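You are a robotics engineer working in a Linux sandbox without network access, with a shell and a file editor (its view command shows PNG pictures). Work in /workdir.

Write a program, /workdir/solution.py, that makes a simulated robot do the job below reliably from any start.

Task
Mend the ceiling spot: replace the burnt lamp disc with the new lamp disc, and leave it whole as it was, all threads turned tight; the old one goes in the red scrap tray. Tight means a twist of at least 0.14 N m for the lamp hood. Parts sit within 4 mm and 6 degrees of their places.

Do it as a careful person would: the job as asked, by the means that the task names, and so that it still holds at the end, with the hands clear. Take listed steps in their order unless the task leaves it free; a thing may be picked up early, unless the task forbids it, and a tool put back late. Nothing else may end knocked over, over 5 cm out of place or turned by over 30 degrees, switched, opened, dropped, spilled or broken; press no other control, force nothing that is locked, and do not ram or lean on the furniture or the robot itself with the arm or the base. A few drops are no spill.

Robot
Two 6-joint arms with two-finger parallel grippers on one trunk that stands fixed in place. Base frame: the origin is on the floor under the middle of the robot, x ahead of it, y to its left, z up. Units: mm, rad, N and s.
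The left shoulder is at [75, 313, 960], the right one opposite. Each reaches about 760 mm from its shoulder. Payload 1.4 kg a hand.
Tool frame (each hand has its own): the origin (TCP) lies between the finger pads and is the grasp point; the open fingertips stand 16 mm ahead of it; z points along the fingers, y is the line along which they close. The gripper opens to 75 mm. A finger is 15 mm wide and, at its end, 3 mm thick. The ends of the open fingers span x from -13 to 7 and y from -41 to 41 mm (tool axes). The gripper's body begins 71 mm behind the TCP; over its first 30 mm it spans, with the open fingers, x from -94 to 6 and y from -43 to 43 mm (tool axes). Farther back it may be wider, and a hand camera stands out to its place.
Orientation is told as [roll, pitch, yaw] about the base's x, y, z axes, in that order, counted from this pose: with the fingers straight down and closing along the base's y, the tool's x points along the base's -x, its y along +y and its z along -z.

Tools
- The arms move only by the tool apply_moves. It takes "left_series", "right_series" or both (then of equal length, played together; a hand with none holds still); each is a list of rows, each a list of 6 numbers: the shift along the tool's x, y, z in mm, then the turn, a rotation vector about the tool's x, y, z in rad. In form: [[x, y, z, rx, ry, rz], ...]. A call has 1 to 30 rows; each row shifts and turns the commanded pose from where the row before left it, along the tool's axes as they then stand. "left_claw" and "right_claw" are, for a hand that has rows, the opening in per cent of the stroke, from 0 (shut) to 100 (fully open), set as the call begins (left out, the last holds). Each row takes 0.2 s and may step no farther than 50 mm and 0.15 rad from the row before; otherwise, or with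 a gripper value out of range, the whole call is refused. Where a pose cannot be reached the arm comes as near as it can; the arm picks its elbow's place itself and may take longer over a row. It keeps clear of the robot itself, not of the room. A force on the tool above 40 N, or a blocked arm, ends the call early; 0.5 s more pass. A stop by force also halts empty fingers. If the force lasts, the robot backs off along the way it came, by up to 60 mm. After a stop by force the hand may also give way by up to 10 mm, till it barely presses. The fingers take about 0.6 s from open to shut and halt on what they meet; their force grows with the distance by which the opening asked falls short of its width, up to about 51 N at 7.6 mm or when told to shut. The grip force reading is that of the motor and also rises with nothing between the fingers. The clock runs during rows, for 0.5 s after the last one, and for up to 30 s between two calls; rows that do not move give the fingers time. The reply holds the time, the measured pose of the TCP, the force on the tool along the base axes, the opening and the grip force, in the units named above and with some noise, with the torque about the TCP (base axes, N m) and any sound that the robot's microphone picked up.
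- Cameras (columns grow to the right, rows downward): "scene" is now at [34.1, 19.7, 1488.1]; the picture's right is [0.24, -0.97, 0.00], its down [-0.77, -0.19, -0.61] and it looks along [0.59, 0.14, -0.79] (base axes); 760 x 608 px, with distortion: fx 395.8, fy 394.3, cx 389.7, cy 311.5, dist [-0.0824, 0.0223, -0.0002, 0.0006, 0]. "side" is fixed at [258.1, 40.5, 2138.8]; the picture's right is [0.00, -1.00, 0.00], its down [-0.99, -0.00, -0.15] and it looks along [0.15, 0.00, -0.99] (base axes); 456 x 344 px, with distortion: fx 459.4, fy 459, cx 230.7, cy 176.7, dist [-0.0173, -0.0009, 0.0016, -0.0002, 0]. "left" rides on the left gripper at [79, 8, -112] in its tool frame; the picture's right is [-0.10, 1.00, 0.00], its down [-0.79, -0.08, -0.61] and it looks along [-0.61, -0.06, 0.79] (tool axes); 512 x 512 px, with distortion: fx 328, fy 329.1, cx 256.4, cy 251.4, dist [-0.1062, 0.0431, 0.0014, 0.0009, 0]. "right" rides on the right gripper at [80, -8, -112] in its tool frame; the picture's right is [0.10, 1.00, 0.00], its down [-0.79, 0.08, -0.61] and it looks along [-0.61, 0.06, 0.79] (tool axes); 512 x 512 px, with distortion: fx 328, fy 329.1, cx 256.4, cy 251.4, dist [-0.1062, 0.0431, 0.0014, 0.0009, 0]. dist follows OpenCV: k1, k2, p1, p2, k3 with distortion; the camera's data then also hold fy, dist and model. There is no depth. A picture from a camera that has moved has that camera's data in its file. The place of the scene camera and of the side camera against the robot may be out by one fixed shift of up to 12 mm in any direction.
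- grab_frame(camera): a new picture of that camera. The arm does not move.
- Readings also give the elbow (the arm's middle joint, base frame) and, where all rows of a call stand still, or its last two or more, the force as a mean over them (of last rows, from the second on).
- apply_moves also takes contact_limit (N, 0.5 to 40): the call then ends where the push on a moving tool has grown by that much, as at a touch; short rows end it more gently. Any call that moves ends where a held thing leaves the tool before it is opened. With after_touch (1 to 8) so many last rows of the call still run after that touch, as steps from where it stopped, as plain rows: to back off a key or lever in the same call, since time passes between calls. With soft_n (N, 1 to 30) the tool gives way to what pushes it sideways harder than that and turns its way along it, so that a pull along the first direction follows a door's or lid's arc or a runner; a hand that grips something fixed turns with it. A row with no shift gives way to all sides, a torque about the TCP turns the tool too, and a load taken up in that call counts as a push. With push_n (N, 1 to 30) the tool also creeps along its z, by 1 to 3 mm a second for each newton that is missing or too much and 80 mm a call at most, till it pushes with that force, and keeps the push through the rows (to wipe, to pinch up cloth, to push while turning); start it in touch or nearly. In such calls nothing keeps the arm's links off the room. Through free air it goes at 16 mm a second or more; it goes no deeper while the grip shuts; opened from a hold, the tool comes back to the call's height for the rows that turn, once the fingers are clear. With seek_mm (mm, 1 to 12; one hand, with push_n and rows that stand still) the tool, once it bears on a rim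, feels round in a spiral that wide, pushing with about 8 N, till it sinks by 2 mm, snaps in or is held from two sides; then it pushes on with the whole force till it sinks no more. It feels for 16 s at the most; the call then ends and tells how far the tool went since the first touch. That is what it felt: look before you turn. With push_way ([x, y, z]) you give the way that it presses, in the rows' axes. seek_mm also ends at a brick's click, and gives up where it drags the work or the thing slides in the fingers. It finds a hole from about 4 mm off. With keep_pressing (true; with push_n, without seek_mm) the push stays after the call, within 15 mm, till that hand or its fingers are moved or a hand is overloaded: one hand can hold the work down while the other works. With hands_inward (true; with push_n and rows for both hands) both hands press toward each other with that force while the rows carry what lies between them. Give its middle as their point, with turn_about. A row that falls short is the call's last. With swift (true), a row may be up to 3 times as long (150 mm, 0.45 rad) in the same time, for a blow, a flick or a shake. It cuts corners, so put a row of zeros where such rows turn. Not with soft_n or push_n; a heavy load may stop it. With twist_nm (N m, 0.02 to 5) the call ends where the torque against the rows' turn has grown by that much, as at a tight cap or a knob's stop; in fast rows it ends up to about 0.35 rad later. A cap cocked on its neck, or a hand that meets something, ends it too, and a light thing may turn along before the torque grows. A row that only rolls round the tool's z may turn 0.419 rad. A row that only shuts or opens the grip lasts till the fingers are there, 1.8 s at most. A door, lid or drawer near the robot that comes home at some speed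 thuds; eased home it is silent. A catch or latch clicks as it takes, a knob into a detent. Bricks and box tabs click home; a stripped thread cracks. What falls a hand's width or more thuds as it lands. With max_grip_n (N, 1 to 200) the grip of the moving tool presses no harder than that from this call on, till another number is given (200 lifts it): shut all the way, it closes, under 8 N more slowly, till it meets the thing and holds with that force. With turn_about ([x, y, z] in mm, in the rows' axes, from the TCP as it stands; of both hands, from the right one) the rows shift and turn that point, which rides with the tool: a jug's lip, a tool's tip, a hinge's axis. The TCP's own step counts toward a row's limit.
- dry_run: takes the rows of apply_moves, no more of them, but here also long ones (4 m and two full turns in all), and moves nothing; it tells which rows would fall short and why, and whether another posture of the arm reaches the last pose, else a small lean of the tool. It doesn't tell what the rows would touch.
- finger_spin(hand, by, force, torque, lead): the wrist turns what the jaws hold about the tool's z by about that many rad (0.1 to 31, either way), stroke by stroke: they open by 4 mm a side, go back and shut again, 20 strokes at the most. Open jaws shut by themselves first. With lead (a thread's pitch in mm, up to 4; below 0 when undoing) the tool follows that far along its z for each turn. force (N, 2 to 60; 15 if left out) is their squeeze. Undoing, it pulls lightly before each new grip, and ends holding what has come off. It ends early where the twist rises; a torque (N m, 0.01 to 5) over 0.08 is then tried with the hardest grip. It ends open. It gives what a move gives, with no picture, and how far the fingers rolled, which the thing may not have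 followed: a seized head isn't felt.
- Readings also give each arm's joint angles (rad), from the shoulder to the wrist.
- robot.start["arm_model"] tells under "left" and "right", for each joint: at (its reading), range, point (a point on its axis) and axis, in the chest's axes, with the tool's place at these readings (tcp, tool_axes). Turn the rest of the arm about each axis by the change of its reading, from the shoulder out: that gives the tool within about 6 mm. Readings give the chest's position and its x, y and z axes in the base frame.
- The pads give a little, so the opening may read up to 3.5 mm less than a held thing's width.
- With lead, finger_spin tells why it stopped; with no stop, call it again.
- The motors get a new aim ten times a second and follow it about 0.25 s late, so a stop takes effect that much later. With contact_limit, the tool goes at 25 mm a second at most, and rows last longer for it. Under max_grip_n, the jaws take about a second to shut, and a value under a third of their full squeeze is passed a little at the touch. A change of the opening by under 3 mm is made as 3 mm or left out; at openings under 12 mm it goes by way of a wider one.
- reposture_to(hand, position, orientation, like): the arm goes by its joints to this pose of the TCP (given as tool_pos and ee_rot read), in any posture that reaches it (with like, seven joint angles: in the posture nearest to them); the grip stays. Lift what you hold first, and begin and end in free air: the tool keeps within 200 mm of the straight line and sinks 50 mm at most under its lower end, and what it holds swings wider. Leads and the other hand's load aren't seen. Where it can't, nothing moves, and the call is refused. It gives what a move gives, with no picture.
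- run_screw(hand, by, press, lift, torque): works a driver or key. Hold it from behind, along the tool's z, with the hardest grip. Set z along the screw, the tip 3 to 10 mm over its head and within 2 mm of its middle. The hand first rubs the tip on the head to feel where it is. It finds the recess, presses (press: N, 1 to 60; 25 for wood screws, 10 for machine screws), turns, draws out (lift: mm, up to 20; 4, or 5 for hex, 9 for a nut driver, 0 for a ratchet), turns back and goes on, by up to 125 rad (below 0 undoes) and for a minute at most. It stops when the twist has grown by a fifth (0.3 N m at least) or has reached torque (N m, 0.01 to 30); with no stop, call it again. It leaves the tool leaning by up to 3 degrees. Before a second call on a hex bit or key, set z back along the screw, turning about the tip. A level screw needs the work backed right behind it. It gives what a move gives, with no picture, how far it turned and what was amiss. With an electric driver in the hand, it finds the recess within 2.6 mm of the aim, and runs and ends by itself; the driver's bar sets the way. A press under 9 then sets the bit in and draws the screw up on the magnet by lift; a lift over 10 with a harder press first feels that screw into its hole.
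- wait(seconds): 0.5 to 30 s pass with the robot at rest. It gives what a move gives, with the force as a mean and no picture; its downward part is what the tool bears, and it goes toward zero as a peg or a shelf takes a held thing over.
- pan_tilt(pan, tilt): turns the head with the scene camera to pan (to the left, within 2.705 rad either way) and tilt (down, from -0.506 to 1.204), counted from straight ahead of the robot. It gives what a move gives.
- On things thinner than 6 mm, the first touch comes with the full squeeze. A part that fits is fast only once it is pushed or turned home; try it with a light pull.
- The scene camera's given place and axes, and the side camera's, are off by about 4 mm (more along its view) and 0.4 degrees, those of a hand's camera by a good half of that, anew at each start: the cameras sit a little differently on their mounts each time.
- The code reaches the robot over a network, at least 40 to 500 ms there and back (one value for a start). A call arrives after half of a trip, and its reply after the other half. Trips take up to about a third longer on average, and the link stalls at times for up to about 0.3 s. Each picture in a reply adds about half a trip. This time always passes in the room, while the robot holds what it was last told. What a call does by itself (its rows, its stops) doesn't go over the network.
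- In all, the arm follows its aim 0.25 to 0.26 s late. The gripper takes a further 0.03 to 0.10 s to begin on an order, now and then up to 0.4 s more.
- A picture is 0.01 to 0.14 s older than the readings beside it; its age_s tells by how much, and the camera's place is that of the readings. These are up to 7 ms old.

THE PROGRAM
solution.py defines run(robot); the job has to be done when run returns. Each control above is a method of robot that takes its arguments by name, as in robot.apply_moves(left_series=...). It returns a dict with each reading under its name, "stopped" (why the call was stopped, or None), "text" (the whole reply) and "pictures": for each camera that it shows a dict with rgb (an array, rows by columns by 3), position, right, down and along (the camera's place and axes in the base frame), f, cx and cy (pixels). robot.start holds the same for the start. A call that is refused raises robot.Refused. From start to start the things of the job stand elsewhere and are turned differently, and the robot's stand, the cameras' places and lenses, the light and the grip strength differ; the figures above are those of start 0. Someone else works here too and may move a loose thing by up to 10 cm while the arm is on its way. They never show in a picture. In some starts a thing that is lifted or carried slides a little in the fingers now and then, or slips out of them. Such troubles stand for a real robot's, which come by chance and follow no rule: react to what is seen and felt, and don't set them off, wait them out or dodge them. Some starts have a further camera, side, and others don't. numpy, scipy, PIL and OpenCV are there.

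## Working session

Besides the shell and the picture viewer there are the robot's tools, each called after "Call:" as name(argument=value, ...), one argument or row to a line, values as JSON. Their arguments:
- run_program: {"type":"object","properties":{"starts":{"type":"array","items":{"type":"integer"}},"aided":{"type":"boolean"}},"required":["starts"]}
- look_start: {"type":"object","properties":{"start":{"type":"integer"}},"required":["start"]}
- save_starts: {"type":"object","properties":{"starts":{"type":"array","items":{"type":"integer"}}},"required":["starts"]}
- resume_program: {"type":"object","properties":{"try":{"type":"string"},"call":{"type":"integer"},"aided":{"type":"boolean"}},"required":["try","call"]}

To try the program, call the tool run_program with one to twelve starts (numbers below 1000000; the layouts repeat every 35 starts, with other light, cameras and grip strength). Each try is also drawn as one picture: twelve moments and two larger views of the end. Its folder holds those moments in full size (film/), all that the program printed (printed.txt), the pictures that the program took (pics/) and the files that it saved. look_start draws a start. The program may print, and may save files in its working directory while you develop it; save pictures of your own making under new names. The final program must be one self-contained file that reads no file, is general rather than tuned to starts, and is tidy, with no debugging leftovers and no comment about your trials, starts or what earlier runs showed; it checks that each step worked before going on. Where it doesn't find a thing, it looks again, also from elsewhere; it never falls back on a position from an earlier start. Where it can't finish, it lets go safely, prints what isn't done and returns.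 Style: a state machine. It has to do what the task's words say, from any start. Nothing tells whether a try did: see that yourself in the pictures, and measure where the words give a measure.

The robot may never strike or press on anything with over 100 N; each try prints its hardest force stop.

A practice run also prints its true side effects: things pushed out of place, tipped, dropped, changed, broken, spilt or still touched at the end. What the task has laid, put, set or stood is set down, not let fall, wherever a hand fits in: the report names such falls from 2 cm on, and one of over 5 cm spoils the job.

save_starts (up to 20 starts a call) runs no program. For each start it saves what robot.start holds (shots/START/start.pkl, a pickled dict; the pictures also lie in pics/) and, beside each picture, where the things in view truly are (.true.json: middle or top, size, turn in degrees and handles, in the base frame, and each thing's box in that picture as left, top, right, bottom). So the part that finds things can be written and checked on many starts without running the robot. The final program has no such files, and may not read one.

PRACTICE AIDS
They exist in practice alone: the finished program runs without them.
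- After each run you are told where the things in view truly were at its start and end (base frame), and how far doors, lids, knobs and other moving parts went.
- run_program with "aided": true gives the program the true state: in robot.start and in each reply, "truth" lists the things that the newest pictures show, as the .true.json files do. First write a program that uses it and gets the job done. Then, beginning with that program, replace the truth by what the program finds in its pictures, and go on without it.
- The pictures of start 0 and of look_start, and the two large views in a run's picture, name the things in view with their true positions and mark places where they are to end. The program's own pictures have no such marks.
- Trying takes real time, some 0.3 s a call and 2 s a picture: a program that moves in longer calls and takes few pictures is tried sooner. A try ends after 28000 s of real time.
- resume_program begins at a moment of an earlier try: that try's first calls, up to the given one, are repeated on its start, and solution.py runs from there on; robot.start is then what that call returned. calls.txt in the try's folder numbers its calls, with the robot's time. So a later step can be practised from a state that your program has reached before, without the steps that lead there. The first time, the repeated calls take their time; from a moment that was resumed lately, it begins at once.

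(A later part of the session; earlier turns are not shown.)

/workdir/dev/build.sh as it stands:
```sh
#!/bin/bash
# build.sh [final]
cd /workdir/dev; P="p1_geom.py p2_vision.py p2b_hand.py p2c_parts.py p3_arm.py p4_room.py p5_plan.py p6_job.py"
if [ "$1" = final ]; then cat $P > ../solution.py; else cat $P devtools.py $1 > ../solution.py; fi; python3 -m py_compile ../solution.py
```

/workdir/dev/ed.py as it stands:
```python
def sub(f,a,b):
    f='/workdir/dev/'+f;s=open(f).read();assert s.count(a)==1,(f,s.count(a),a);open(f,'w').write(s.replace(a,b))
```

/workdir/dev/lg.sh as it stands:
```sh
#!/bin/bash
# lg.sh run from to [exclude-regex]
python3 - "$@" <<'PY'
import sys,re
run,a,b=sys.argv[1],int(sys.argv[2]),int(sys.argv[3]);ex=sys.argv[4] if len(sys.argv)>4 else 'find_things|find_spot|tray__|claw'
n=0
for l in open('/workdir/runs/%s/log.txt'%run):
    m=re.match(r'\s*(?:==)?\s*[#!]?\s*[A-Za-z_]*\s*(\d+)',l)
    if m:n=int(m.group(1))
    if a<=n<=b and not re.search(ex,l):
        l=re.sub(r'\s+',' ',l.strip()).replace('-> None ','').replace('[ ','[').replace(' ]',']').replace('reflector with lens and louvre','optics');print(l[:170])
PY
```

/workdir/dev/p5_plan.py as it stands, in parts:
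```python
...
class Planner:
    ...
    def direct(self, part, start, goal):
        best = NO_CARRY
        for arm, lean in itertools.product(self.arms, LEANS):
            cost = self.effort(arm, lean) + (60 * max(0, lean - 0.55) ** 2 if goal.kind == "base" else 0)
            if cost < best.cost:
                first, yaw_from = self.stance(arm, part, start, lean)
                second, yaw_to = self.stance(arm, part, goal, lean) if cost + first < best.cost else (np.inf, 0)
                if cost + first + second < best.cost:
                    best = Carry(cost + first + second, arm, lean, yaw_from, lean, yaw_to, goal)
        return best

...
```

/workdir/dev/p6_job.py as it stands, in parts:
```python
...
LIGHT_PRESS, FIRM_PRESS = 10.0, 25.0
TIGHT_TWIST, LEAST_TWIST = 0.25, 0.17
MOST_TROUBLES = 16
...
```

Call:
resume_program(
  try="036_start22",
  call=254,
  aided=true,
)

```text
start 22: the program ran to its end; ended at 617 s after 77 calls; force stops 0; side effects: none; picture: runs/037_start22/film.png
truly, at the start (base frame, mm): spot lamp base middle [322.0, 141.0, 769.0], turned -63.0 degrees; new lamp disc middle [459.0, 181.0, 749.0], turned -154.0 degrees; frosted lens middle [322.0, 141.0, 830.0], turned -63.0 degrees; louvre middle [322.0, 141.0, 841.0], turned -63.0 degrees; lamp hood middle [322.0, 141.0, 817.0], turned -63.0 degrees; red scrap tray top [509.0, -42.0, 744.0], turned -45.0 degrees; scrap tray middle [509.0, -42.0, 751.0], turned -45.0 degrees; leaflet middle [591.0, 363.0, 873.0], turned -36.0 degrees; spout middle [64.0, 485.0, 754.0], turned -5.0 degrees
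truly, at the end (base frame, mm): spot lamp base middle [319.0, 143.0, 769.0], turned -64.0 degrees; new lamp disc middle [319.0, 143.0, 801.0], turned -174.0 degrees; frosted lens middle [320.0, 143.0, 830.0], turned -37.0 degrees; louvre middle [319.0, 143.0, 841.0], turned -35.0 degrees; lamp hood middle [319.0, 143.0, 817.0], turned 46.0 degrees; burnt lamp disc middle [510.0, -43.0, 753.0], turned -79.0 degrees; red scrap tray top [509.0, -42.0, 744.0], turned -45.0 degrees; spout middle [64.0, 485.0, 754.0], turned -5.0 degrees; riser pipe middle [74.0, 576.0, 770.0], turned -45.0 degrees; leaflet middle [591.0, 363.0, 873.0], turned -36.0 degrees; vent cap middle [-21.0, 530.0, 748.0], turned -45.0 degrees; scrap tray middle [509.0, -42.0, 751.0], turned -45.0 degrees
#77 Done: the new disc is in, the hood is tight and the burnt disc lies in the tray.
#77 end clock 617 pics 14 cpu 3
```

```bash
cd /workdir/dev; grep -E "turn_hood|  T " ../runs/037_start22/log.txt | tail -28 | cut -c1-130
```

```text
    T 16 base 321 140 769 y-61 t0 | new disc 320 141 801 y-170 t0 | hood 321 140 821 y-98 t0
  turn_hood 18  -> 0.08 yaw -1.87 by -2.61 press 10 F[-0.8 -0.6  8.2] T[0.15 0.  ] turns 0.83
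    T 22 new disc 320 141 801 y-171 t0 | hood 321 140 820 y112 t0
  turn_hood 24  -> 0.07 yaw -1.87 by -2.61 press 10 F[-2.6 -1.2  7.9] T[0.22 0.05] turns 1.24
    T 28 base 320 141 769 y-61 t0 | hood 320 141 820 y-37 t0
  turn_hood 30  -> 0.09 yaw -1.87 by -2.60 press 10 F[-0.2 -0.2  8.2] T[0.02 0.27] turns 1.65
    T 34 hood 320 141 819 y174 t0
  turn_hood 36  -> 0.03 yaw -1.86 by -2.61 press 10 F[ 0.  -0.9  9.4] T[0.19 0.36] turns 2.07
    T 40 frosted lens 320 142 830 y-34 t0 | louvre 319 142 841 y-33 t0 | hood 320 141 818 y26 t0
  turn_hood 42  -> 0.04 yaw -1.87 by -2.60 press 10 F[-1.2 -0.5  9.7] T[0.08 0.1 ] turns 2.48
    T 46 base 320 142 769 y-61 t0 | new disc 320 142 801 y-171 t0 | frosted lens 320 142 830 y-35 t0 | hood 320 142 818 y-123 t0
  turn_hood 48  -> 0.09 yaw -1.23 by -1.97 press 10 F[-0.9  0.9  9.6] T[-0.05  0.27] turns 2.79
  turn_hood 50  -> 0.02 yaw -1.34 by -0.11 press 25 F[-1.4  0.4 23.2] T[-0.2  -0.31] turns 2.81
  turn_hood 51  -> 0.10 yaw -1.44 by -0.11 press 25 F[-1.9 -1.  24.5] T[-0.01 -0.09] turns 2.82
  turn_hood 52  -> 0.02 yaw -1.55 by -0.11 press 25 F[-0.9  1.1 25. ] T[-0.11 -0.29] turns 2.84
  turn_hood 53  -> 0.05 yaw -1.66 by -0.11 press 25 F[-2.   1.1 25.9] T[-0.2  -0.27] turns 2.86
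  turn_hood 54  -> 0.08 yaw -1.77 by -0.11 press 25 F[-2.4  2.4 25.1] T[-0.31 -0.37] turns 2.88
    T 58 hood 320 142 817 y93 t0
  turn_hood 61  -> 0.05 yaw 0.62 by -0.11 press 25 F[ 0.6 -2.  23.3] T[0.14 0.23] turns 2.89
  turn_hood 62  -> 0.07 yaw 0.51 by -0.11 press 25 F[ 1.  -2.6 23.5] T[0.47 0.37] turns 2.91
  turn_hood 63  -> 0.10 yaw 0.40 by -0.11 press 25 F[ 0.4 -1.1 23.2] T[0.29 0.1 ] turns 2.93
  turn_hood 64  -> 0.14 yaw 0.29 by -0.11 press 25 F[ 0.5 -0.7 25.2] T[0.34 0.22] turns 2.94
  turn_hood 65  -> 0.18 yaw 0.20 by -0.11 press 25 F[ 0.6 -1.7 24.9] T[0.31 0.2 ] turns 2.96
  turn_hood 66  -> 0.21 yaw 0.11 by -0.11 press 25 F[ 0.5 -1.2 24.6] T[0.23 0.09] turns 2.97
  turn_hood 67  -> 0.28 yaw 0.01 by -0.11 press 25 F[-0.1 -0.3 25.5] T[0.07 0.02] turns 2.99
  turn_hood 68  -> 0.31 yaw -0.07 by -0.11 press 25 F[-0.1  0.2 24.5] T[0.11 0.03] turns 3.00
  turn_hood 69  -> 0.45 yaw -0.14 by -0.11 press 25 F[-1.8 -2.6 24.4] T[ 0.28 -0.18] turns 3.01
    T 74 base 319 143 769 y-64 t0 | new disc 319 143 801 y-174 t0 | frosted lens 320 143 830 y-37 t0 | louvre 319 143 841 y-35 t0 
```

```bash
cd /workdir/dev; sed -i 's/^TIGHT_TWIST, LEAST_TWIST = 0.25, 0.17/TIGHT_TWIST, LEAST_TWIST = 0.22, 0.17/' p6_job.py; ./build.sh
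```

```text
(no output)
```

Call:
run_program(
  starts=[33,10,35,36,37,38,39,40,41,42,43,44],
  aided=true,
)

```text
start 33: the program ran to its end; ended at 641 s after 336 calls; force stops 0; side effects: none; picture: runs/038_start33/film.png
truly, at the start (base frame, mm): spot lamp base middle [379.0, 48.0, 769.0], turned -18.0 degrees; new lamp disc middle [317.0, 148.0, 749.0], turned -134.0 degrees; louvre middle [379.0, 48.0, 841.0], turned -18.0 degrees; lamp hood middle [379.0, 48.0, 817.0], turned -18.0 degrees; red scrap tray top [474.0, -78.0, 744.0], turned -45.0 degrees; scrap tray middle [474.0, -78.0, 751.0], turned -45.0 degrees; leaflet middle [519.0, 254.0, 873.0], turned -53.0 degrees
truly, at the end (base frame, mm): spot lamp base middle [380.0, 48.0, 769.0], turned -17.0 degrees; new lamp disc middle [381.0, 48.0, 801.0], turned -145.0 degrees; louvre middle [382.0, 47.0, 841.0], turned -36.0 degrees; lamp hood middle [380.0, 48.0, 817.0], turned 90.0 degrees; burnt lamp disc middle [475.0, -79.0, 753.0], turned -22.0 degrees; red scrap tray top [474.0, -78.0, 744.0], turned -45.0 degrees; leaflet middle [519.0, 254.0, 873.0], turned -53.0 degrees; riser pipe middle [39.0, 541.0, 770.0], turned -45.0 degrees; scrap tray middle [474.0, -78.0, 751.0], turned -45.0 degrees
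#336 Done: the new disc is in, the hood is tight and the burnt disc lies in the tray.
#336 end clock 641 pics 109 cpu 31

start 10: the program ran to its end; ended at 565 s after 325 calls; force stops 0; side effects: none; picture: runs/038_start10/film.png
truly, at the start (base frame, mm): spot lamp base middle [528.0, 109.0, 769.0], turned 5.0 degrees; new lamp disc middle [261.0, 69.0, 749.0], turned -93.0 degrees; frosted lens middle [528.0, 109.0, 830.0], turned 5.0 degrees; louvre middle [528.0, 109.0, 841.0], turned 5.0 degrees; lamp hood middle [528.0, 109.0, 817.0], turned 5.0 degrees; red scrap tray top [509.0, -113.0, 744.0], turned -45.0 degrees; leaflet middle [540.0, 368.0, 873.0], turned -49.0 degrees; scrap tray middle [509.0, -113.0, 751.0], turned -45.0 degrees
truly, at the end (base frame, mm): spot lamp base middle [529.0, 110.0, 769.0], turned 9.0 degrees; new lamp disc middle [529.0, 110.0, 801.0], turned -47.0 degrees; frosted lens middle [529.0, 110.0, 830.0], turned 8.0 degrees; louvre middle [530.0, 110.0, 841.0], turned 8.0 degrees; lamp hood middle [529.0, 110.0, 817.0], turned 115.0 degrees; burnt lamp disc middle [511.0, -109.0, 753.0], turned 26.0 degrees; red scrap tray top [509.0, -113.0, 744.0], turned -45.0 degrees; press top middle [127.0, 566.0, 750.0], turned -45.0 degrees; leaflet middle [540.0, 368.0, 873.0], turned -49.0 degrees; scrap tray middle [509.0, -113.0, 751.0], turned -45.0 degrees; pump body middle [-48.0, 586.0, 769.0], turned -45.0 degrees; leaflet middle [148.0, 784.0, 873.0], turned -45.0 degrees
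#325 Done: the new disc is in, the hood is tight and the burnt disc lies in the tray.
#325 end clock 564 pics 104 cpu 24

start 35: the program ran to its end; ended at 760 s after 332 calls; force stops 0; side effects: none; picture: runs/038_start35/film.png
truly, at the start (base frame, mm): spot lamp base middle [477.0, 114.0, 769.0], turned 32.0 degrees; new lamp disc middle [326.0, 23.0, 749.0], turned 172.0 degrees; frosted lens middle [477.0, 114.0, 830.0], turned 32.0 degrees; louvre middle [477.0, 114.0, 841.0], turned 32.0 degrees; lamp hood middle [477.0, 114.0, 817.0], turned 32.0 degrees; red scrap tray top [545.0, -148.0, 744.0], turned -45.0 degrees; leaflet middle [586.0, 344.0, 873.0], turned -52.0 degrees; scrap tray middle [545.0, -148.0, 751.0], turned -45.0 degrees
truly, at the end (base frame, mm): spot lamp base middle [478.0, 114.0, 769.0], turned 31.0 degrees; new lamp disc middle [478.0, 113.0, 801.0], turned -171.0 degrees; frosted lens middle [477.0, 114.0, 830.0], turned 31.0 degrees; louvre middle [477.0, 114.0, 841.0], turned 30.0 degrees; lamp hood middle [478.0, 114.0, 817.0], turned 137.0 degrees; burnt lamp disc middle [546.0, -149.0, 753.0], turned 18.0 degrees; red scrap tray top [545.0, -148.0, 744.0], turned -45.0 degrees; press top middle [162.0, 530.0, 750.0], turned -45.0 degrees; leaflet middle [586.0, 344.0, 873.0], turned -52.0 degrees; pump body middle [-13.0, 550.0, 769.0], turned -45.0 degrees; leaflet middle [183.0, 749.0, 873.0], turned -45.0 degrees; scrap tray middle [545.0, -148.0, 751.0], turned -45.0 degrees
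#332 Done: the new disc is in, the hood is tight and the burnt disc lies in the tray.
#332 end clock 759 pics 107 cpu 25

start 36: the program ran to its end; ended at 624 s after 309 calls; force stops 0; side effects: none; picture: runs/038_start36/film.png
truly, at the start (base frame, mm): spot lamp base middle [350.0, 112.0, 769.0], turned -93.0 degrees; new lamp disc middle [260.0, 261.0, 749.0], turned -88.0 degrees; louvre middle [350.0, 112.0, 841.0], turned -93.0 degrees; lamp hood middle [350.0, 112.0, 817.0], turned -93.0 degrees; red scrap tray top [474.0, -7.0, 744.0], turned -45.0 degrees; leaflet middle [468.0, 379.0, 873.0], turned -27.0 degrees; scrap tray middle [474.0, -7.0, 751.0], turned -45.0 degrees
truly, at the end (base frame, mm): spot lamp base middle [347.0, 110.0, 769.0], turned -99.0 degrees; new lamp disc middle [347.0, 111.0, 801.0], turned -63.0 degrees; louvre middle [347.0, 111.0, 841.0], turned -102.0 degrees; lamp hood middle [347.0, 110.0, 817.0], turned 9.0 degrees; burnt lamp disc middle [478.0, -8.0, 753.0], turned -59.0 degrees; red scrap tray top [474.0, -7.0, 744.0], turned -45.0 degrees; leaflet middle [468.0, 379.0, 873.0], turned -27.0 degrees; spout middle [28.0, 521.0, 754.0], turned -5.0 degrees; riser pipe middle [39.0, 612.0, 770.0], turned -45.0 degrees; press top middle [92.0, 672.0, 750.0], turned -45.0 degrees; vent cap middle [-57.0, 566.0, 748.0], turned -45.0 degrees; scrap tray middle [474.0, -7.0, 751.0], turned -45.0 degrees
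#309 Done: the new disc is in, the hood is tight and the burnt disc lies in the tray.
#309 end clock 623 pics 97 cpu 22

start 37: the program ran to its end; ended at 611 s after 329 calls; force stops 0; side effects: none; picture: runs/038_start37/film.png
truly, at the start (base frame, mm): spot lamp base middle [437.0, -9.0, 769.0], turned -53.0 degrees; new lamp disc middle [433.0, 181.0, 749.0], turned -98.0 degrees; frosted lens middle [437.0, -9.0, 830.0], turned -53.0 degrees; louvre middle [437.0, -9.0, 841.0], turned -53.0 degrees; lamp hood middle [437.0, -9.0, 817.0], turned -53.0 degrees; red scrap tray top [583.0, 75.0, 744.0], turned 90.0 degrees; spout middle [170.0, 379.0, 754.0], turned -5.0 degrees; scrap tray middle [583.0, 75.0, 751.0], turned 90.0 degrees
truly, at the end (base frame, mm): spot lamp base middle [440.0, -6.0, 769.0], turned -53.0 degrees; new lamp disc middle [440.0, -5.0, 801.0], turned -123.0 degrees; reflector middle [439.0, -6.0, 816.0], turned -56.0 degrees; frosted lens middle [439.0, -5.0, 830.0], turned -56.0 degrees; louvre middle [439.0, -5.0, 841.0], turned -56.0 degrees; lamp hood middle [440.0, -6.0, 817.0], turned 62.0 degrees; burnt lamp disc middle [581.0, 73.0, 753.0], turned -24.0 degrees; red scrap tray top [583.0, 75.0, 744.0], turned 90.0 degrees; riser pipe middle [180.0, 470.0, 770.0], turned -45.0 degrees; spout middle [170.0, 379.0, 754.0], turned -5.0 degrees; press top middle [233.0, 530.0, 750.0], turned -45.0 degrees; pump body middle [58.0, 550.0, 769.0], turned -45.0 degrees; leaflet middle [254.0, 749.0, 873.0], turned -45.0 degrees
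#329 Done: the new disc is in, the hood is tight and the burnt disc lies in the tray.
#329 end clock 611 pics 107 cpu 27

start 38: the program ran to its end; ended at 567 s after 307 calls; force stops 0; side effects: none; picture: runs/038_start38/film.png
truly, at the start (base frame, mm): spot lamp base middle [494.0, 135.0, 769.0], turned -108.0 degrees; new lamp disc middle [263.0, 152.0, 749.0], turned -41.0 degrees; louvre middle [494.0, 135.0, 841.0], turned -108.0 degrees; lamp hood middle [494.0, 135.0, 817.0], turned -108.0 degrees; red scrap tray top [509.0, -113.0, 744.0], turned -45.0 degrees; leaflet middle [568.0, 346.0, 873.0], turned -45.0 degrees; scrap tray middle [509.0, -113.0, 751.0], turned -45.0 degrees; riser pipe middle [74.0, 506.0, 770.0], turned -45.0 degrees; press top middle [127.0, 566.0, 750.0], turned -45.0 degrees
truly, at the end (base frame, mm): spot lamp base middle [495.0, 134.0, 769.0], turned -110.0 degrees; new lamp disc middle [496.0, 134.0, 801.0], turned 4.0 degrees; louvre middle [497.0, 134.0, 841.0], turned -112.0 degrees; lamp hood middle [495.0, 134.0, 817.0], turned -1.0 degrees; burnt lamp disc middle [510.0, -111.0, 753.0], turned -128.0 degrees; red scrap tray top [509.0, -113.0, 744.0], turned -45.0 degrees; press top middle [127.0, 566.0, 750.0], turned -45.0 degrees; leaflet middle [568.0, 346.0, 873.0], turned -45.0 degrees; scrap tray middle [509.0, -113.0, 751.0], turned -45.0 degrees; pump body middle [-49.0, 586.0, 769.0], turned -45.0 degrees; leaflet middle [147.0, 784.0, 873.0], turned -45.0 degrees
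#307 Done: the new disc is in, the hood is tight and the burnt disc lies in the tray.
#307 end clock 566 pics 96 cpu 23

start 39: the program ran to its end; ended at 638 s after 322 calls; force stops 0; side effects: none; picture: runs/038_start39/film.png
truly, at the start (base frame, mm): spot lamp base middle [450.0, 38.0, 769.0], turned -68.0 degrees; new lamp disc middle [379.0, 173.0, 749.0], turned 132.0 degrees; frosted lens middle [450.0, 38.0, 830.0], turned -68.0 degrees; louvre middle [450.0, 38.0, 841.0], turned -68.0 degrees; lamp hood middle [450.0, 38.0, 817.0], turned -68.0 degrees; red scrap tray top [615.0, -78.0, 744.0], turned -45.0 degrees; leaflet middle [616.0, 371.0, 873.0], turned -34.0 degrees; spout middle [170.0, 450.0, 754.0], turned -5.0 degrees; scrap tray middle [615.0, -78.0, 751.0], turned -45.0 degrees
truly, at the end (base frame, mm): spot lamp base middle [450.0, 40.0, 769.0], turned -68.0 degrees; new lamp disc middle [450.0, 40.0, 801.0], turned 139.0 degrees; frosted lens middle [450.0, 40.0, 830.0], turned -70.0 degrees; louvre middle [450.0, 41.0, 841.0], turned -70.0 degrees; lamp hood middle [450.0, 40.0, 817.0], turned 44.0 degrees; burnt lamp disc middle [615.0, -80.0, 753.0], turned -73.0 degrees; red scrap tray top [615.0, -78.0, 744.0], turned -45.0 degrees; spout middle [170.0, 450.0, 754.0], turned -5.0 degrees; riser pipe middle [180.0, 541.0, 770.0], turned -45.0 degrees; press top middle [233.0, 601.0, 750.0], turned -45.0 degrees; pump body middle [58.0, 621.0, 769.0], turned -45.0 degrees; leaflet middle [616.0, 371.0, 873.0], turned -34.0 degrees
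#322 Done: the new disc is in, the hood is tight and the burnt disc lies in the tray.
#322 end clock 638 pics 104 cpu 37

start 40: the program ran to its end; ended at 763 s after 356 calls; force stops 0; side effects: none; picture: runs/038_start40/film.png
truly, at the start (base frame, mm): spot lamp base middle [408.0, 230.0, 769.0], turned -86.0 degrees; new lamp disc middle [196.0, 158.0, 749.0], turned -41.0 degrees; frosted lens middle [408.0, 230.0, 830.0], turned -86.0 degrees; louvre middle [408.0, 230.0, 841.0], turned -86.0 degrees; lamp hood middle [408.0, 230.0, 817.0], turned -86.0 degrees; red scrap tray top [509.0, -42.0, 744.0], turned -45.0 degrees; leaflet middle [490.0, 399.0, 873.0], turned -44.0 degrees; scrap tray middle [509.0, -42.0, 751.0], turned -45.0 degrees; spout middle [64.0, 485.0, 754.0], turned -5.0 degrees; riser pipe middle [74.0, 576.0, 770.0], turned -45.0 degrees
truly, at the end (base frame, mm): spot lamp base middle [413.0, 228.0, 769.0], turned -86.0 degrees; new lamp disc middle [413.0, 228.0, 801.0], turned -119.0 degrees; frosted lens middle [414.0, 229.0, 830.0], turned -92.0 degrees; louvre middle [415.0, 229.0, 841.0], turned -92.0 degrees; lamp hood middle [413.0, 228.0, 817.0], turned 28.0 degrees; burnt lamp disc middle [510.0, -40.0, 753.0], turned -97.0 degrees; red scrap tray top [509.0, -42.0, 744.0], turned -45.0 degrees; leaflet middle [490.0, 399.0, 873.0], turned -44.0 degrees; spout middle [64.0, 485.0, 754.0], turned -5.0 degrees; riser pipe middle [74.0, 576.0, 770.0], turned -45.0 degrees; press top middle [127.0, 636.0, 750.0], turned -45.0 degrees; vent cap middle [-21.0, 530.0, 748.0], turned -45.0 degrees; scrap tray middle [509.0, -42.0, 751.0], turned -45.0 degrees
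#153 Trouble in put_on: the new disc is not where it was
#179 Trouble in put_on: the spot is not where it was
#356 Done: the new disc is in, the hood is tight and the burnt disc lies in the tray.
#356 end clock 762 pics 111 cpu 39

start 41: the program ran to its end; ended at 672 s after 340 calls; force stops 0; side effects: none; picture: runs/038_start41/film.png
truly, at the start (base frame, mm): spot lamp base middle [390.0, 25.0, 769.0], turned -45.0 degrees; new lamp disc middle [338.0, 147.0, 749.0], turned 95.0 degrees; frosted lens middle [390.0, 25.0, 830.0], turned -45.0 degrees; louvre middle [390.0, 25.0, 841.0], turned -45.0 degrees; lamp hood middle [390.0, 25.0, 817.0], turned -45.0 degrees; red scrap tray top [545.0, -78.0, 744.0], turned -45.0 degrees; leaflet middle [535.0, 382.0, 873.0], turned -29.0 degrees; scrap tray middle [545.0, -78.0, 751.0], turned -45.0 degrees
truly, at the end (base frame, mm): spot lamp base middle [389.0, 26.0, 769.0], turned -45.0 degrees; new lamp disc middle [389.0, 26.0, 801.0], turned 82.0 degrees; frosted lens middle [390.0, 27.0, 830.0], turned -46.0 degrees; louvre middle [389.0, 28.0, 841.0], turned -44.0 degrees; lamp hood middle [389.0, 26.0, 817.0], turned 41.0 degrees; burnt lamp disc middle [545.0, -77.0, 753.0], turned -52.0 degrees; red scrap tray top [545.0, -78.0, 744.0], turned -45.0 degrees; riser pipe middle [109.0, 541.0, 770.0], turned -45.0 degrees; leaflet middle [535.0, 382.0, 873.0], turned -29.0 degrees; press top middle [162.0, 601.0, 750.0], turned -45.0 degrees; vent cap middle [14.0, 495.0, 748.0], turned -45.0 degrees; pump body middle [-13.0, 621.0, 769.0], turned -45.0 degrees; scrap tray middle [545.0, -78.0, 751.0], turned -45.0 degrees
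#222 Trouble in put_on: the hood is not where it was
#340 Done: the new disc is in, the hood is tight and the burnt disc lies in the tray.
#340 end clock 672 pics 110 cpu 33

start 42: the program ran to its end; ended at 629 s after 317 calls; force stops 0; side effects: none; picture: runs/038_start42/film.png
truly, at the start (base frame, mm): spot lamp base middle [541.0, 109.0, 769.0], turned -36.0 degrees; new lamp disc middle [438.0, 64.0, 749.0], turned 38.0 degrees; louvre middle [541.0, 109.0, 841.0], turned -36.0 degrees; lamp hood middle [541.0, 109.0, 817.0], turned -36.0 degrees; red scrap tray top [651.0, -42.0, 744.0], turned -45.0 degrees; spout middle [205.0, 485.0, 754.0], turned -5.0 degrees; leaflet middle [678.0, 319.0, 873.0], turned -25.0 degrees; scrap tray middle [651.0, -42.0, 751.0], turned -45.0 degrees
truly, at the end (base frame, mm): spot lamp base middle [539.0, 112.0, 769.0], turned -34.0 degrees; new lamp disc middle [540.0, 112.0, 801.0], turned 46.0 degrees; louvre middle [540.0, 112.0, 841.0], turned -24.0 degrees; lamp hood middle [539.0, 112.0, 817.0], turned 64.0 degrees; burnt lamp disc middle [649.0, -42.0, 753.0], turned -38.0 degrees; red scrap tray top [651.0, -42.0, 744.0], turned -45.0 degrees; spout middle [205.0, 485.0, 754.0], turned -5.0 degrees; riser pipe middle [216.0, 576.0, 770.0], turned -45.0 degrees; press top middle [269.0, 636.0, 750.0], turned -45.0 degrees; pump body middle [93.0, 657.0, 769.0], turned -45.0 degrees
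#317 Done: the new disc is in, the hood is tight and the burnt disc lies in the tray.
#317 end clock 629 pics 102 cpu 25

start 43: the program ran to its end; ended at 679 s after 315 calls; force stops 0; side effects: none; picture: runs/038_start43/film.png
truly, at the start (base frame, mm): spot lamp base middle [430.0, 320.0, 769.0], turned -25.0 degrees; new lamp disc middle [342.0, 144.0, 749.0], turned -46.0 degrees; frosted lens middle [430.0, 320.0, 830.0], turned -25.0 degrees; louvre middle [430.0, 320.0, 841.0], turned -25.0 degrees; lamp hood middle [430.0, 320.0, 817.0], turned -25.0 degrees; red scrap tray top [489.0, 155.0, 744.0], turned -80.0 degrees; leaflet middle [589.0, 423.0, 873.0], turned -47.0 degrees; scrap tray middle [489.0, 155.0, 751.0], turned -80.0 degrees; spout middle [99.0, 521.0, 754.0], turned -5.0 degrees; riser pipe middle [109.0, 612.0, 770.0], turned -45.0 degrees; vent cap middle [14.0, 566.0, 748.0], turned -45.0 degrees
truly, at the end (base frame, mm): spot lamp base middle [429.0, 322.0, 769.0], turned -27.0 degrees; new lamp disc middle [430.0, 322.0, 801.0], turned -19.0 degrees; frosted lens middle [430.0, 322.0, 830.0], turned -29.0 degrees; louvre middle [430.0, 322.0, 841.0], turned -29.0 degrees; lamp hood middle [429.0, 322.0, 817.0], turned 70.0 degrees; burnt lamp disc middle [491.0, 155.0, 753.0], turned -34.0 degrees; red scrap tray top [489.0, 155.0, 744.0], turned -80.0 degrees; spout middle [99.0, 521.0, 754.0], turned -5.0 degrees; vent cap middle [14.0, 566.0, 748.0], turned -45.0 degrees; press top middle [162.0, 672.0, 750.0], turned -45.0 degrees; leaflet middle [589.0, 423.0, 873.0], turned -47.0 degrees; scrap tray middle [489.0, 155.0, 751.0], turned -80.0 degrees
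#200 Trouble in put_on: the hood is not where it was
#315 Done: the new disc is in, the hood is tight and the burnt disc lies in the tray.
#315 end clock 678 pics 98 cpu 28

start 44: the program ran to its end; ended at 613 s after 305 calls; force stops 0; side effects: none; picture: runs/038_start44/film.png
truly, at the start (base frame, mm): spot lamp base middle [369.0, 193.0, 769.0], turned -8.0 degrees; new lamp disc middle [254.0, 295.0, 749.0], turned 51.0 degrees; frosted lens middle [369.0, 193.0, 830.0], turned -8.0 degrees; louvre middle [369.0, 193.0, 841.0], turned -8.0 degrees; lamp hood middle [369.0, 193.0, 817.0], turned -8.0 degrees; red scrap tray top [509.0, 28.0, 744.0], turned -45.0 degrees; scrap tray middle [509.0, 28.0, 751.0], turned -45.0 degrees; spout middle [64.0, 556.0, 754.0], turned -5.0 degrees; leaflet middle [585.0, 479.0, 873.0], turned -50.0 degrees; riser pipe middle [74.0, 647.0, 770.0], turned -45.0 degrees
truly, at the end (base frame, mm): spot lamp base middle [371.0, 193.0, 769.0], turned -10.0 degrees; new lamp disc middle [371.0, 194.0, 801.0], turned -30.0 degrees; frosted lens middle [371.0, 193.0, 830.0], turned -11.0 degrees; louvre middle [371.0, 194.0, 841.0], turned -10.0 degrees; lamp hood middle [371.0, 193.0, 817.0], turned 102.0 degrees; burnt lamp disc middle [511.0, 28.0, 753.0], turned 4.0 degrees; red scrap tray top [509.0, 28.0, 744.0], turned -45.0 degrees; spout middle [64.0, 556.0, 754.0], turned -5.0 degrees; riser pipe middle [74.0, 647.0, 770.0], turned -45.0 degrees; leaflet middle [585.0, 479.0, 873.0], turned -50.0 degrees; vent cap middle [-21.0, 601.0, 748.0], turned -45.0 degrees; press top middle [127.0, 707.0, 750.0], turned -45.0 degrees
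#305 Done: the new disc is in, the hood is tight and the burnt disc lies in the tray.
#305 end clock 612 pics 95 cpu 22
```

```bash
cd /workdir/dev; ./lg.sh 038_start40 165 182 'claw|tray__|place_part|measure|find_' | head -40; ./lg.sh 038_start41 220 222 'claw|tray__|place_part|measure|find_'; ./lg.sh 038_start43 198 200 'claw|tray__|place_part|measure|find_'
```

```text
find 166 see_part r22 B[204.1 157.9 743.5] ax[-0.1 0.] q0.79 e64 d [-1.2 -2. 3.1]
find 168 see_part r8 B[204.1 157.8 742.8] ax[-0.1 0.1] q0.78 e71 d [0. -0.1 2.4]
glide 169 approach z6.4 miss r-1.7 t-0.9 z-1.2
find 170 see_part r8 B[204.1 157.7 742.7] ax[-0.1 0.1] q0.63 e46 d [0. -0. 2.2]
T 172 new disc 195 157 749 y-41 t0
find 172 see_part r5 B[206. 157.9 739.7] ax[0. -0.] q0.43 e4 d [1.9 0.2 -0.8]
T 175 new disc 414 229 836 y-88 t1
find 175 see_hold r10 B[423.9 231.3 829.] ax[-5. 7.4] q0.82 e66 d [0.4 -0.2 1.5]
see_hold 175 -> [-9.6 0.46 17.26] [41.24 1.47 -91.09] gap 45.3
find 175 see_base r22 B[419.1 231.6 741.2] ax[0.1 -0.] q0.73 e47 d [-1.2 -1.1 0.8]
T 177 new disc 412 235 829 y-88 t4
find 177 see_hold r10 B[421.5 238. 821.9] ax[-0.6 2.1] q0.84 e68 d [-1.3 0.2 0.]
see_hold 177 -> [-8.74 -0.55 17.62] [42.1 2.31 -90.68] gap 45.3
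find 177 see_base r8 B[418.9 232.1 741.1] ax[0.1 -0.1] q0.72 e25 d [-0.2 0.5 0.6]
glide 178 slip_on z72.1 miss r-0.5 t-0.1 z0.7
T 179 new disc 410 232 820 y-88 t5
find 179 see_hold r10 B[419.4 235.3 812.5] ax[-0.5 1.2] q0.77 e55 d [0.3 -0.2 -0.3]
see_hold 179 -> [-8.83 -0.47 17.57] [42.08 2.34 -90.69] gap 45.3
find 179 see_base r6 B[419.9 230.8 740.9] ax[0. -0.] q0.21 e-15 d [1.1 -1.3 0.5]
slip_on 179 TROUBLE the spot is not where it was
#179 Trouble in put_on: the spot is not where it was
== recover 179 t=400
== put_aside 181 t=405
== put_on 220 t=422
carry 220 (hood table[459. 144. 746.] base[393. 24. 791.]) -> (0.00 left 0.26 -0.37 0.26 -0.69 base[393. 24. 791.])
T 222 hood 457 95 776 y81 t0
find 222 see_part r22 B[458.7 116. 750.7] ax[0.1 -0.1] q0.14 e-60 d [-0.3 -27.8 4.5]
#222 Trouble in put_on: the hood is not where it was
== recover 222 t=427
== put_on 198 t=418
carry 198 (hood table[312. 289. 741.] base[441. 318. 786.]) -> (0.00 left 0.26 -0.04 0.26 0.05 base[441. 318. 786.])
T 200 hood 296 379 776 y82 t0
find 200 see_part r22 B[341.6 307.3 745.4] ax[0. 0.] q0.23 e-38 d [29.7 18.5 4.5]
#200 Trouble in put_on: the hood is not where it was
== recover 200 t=422
```

```bash
cd /workdir/dev; python3 - <<'E'
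from ed import sub
sub('p5_plan.py','''(60 * max(0, lean - 0.55) ** 2 if goal.kind == "base" else 0)''','''(60 * max(0, lean - 0.55, -0.1 - lean) ** 2 if goal.kind == "base" else 0)''')
E
./build.sh final; mkdir -p old/c7; cp p*.py old/c7/; cp ../solution.py old/c7/solution_final.py; head -5 ../solution.py
```

```text
import itertools
from collections import namedtuple

import cv2
import numpy as np
```

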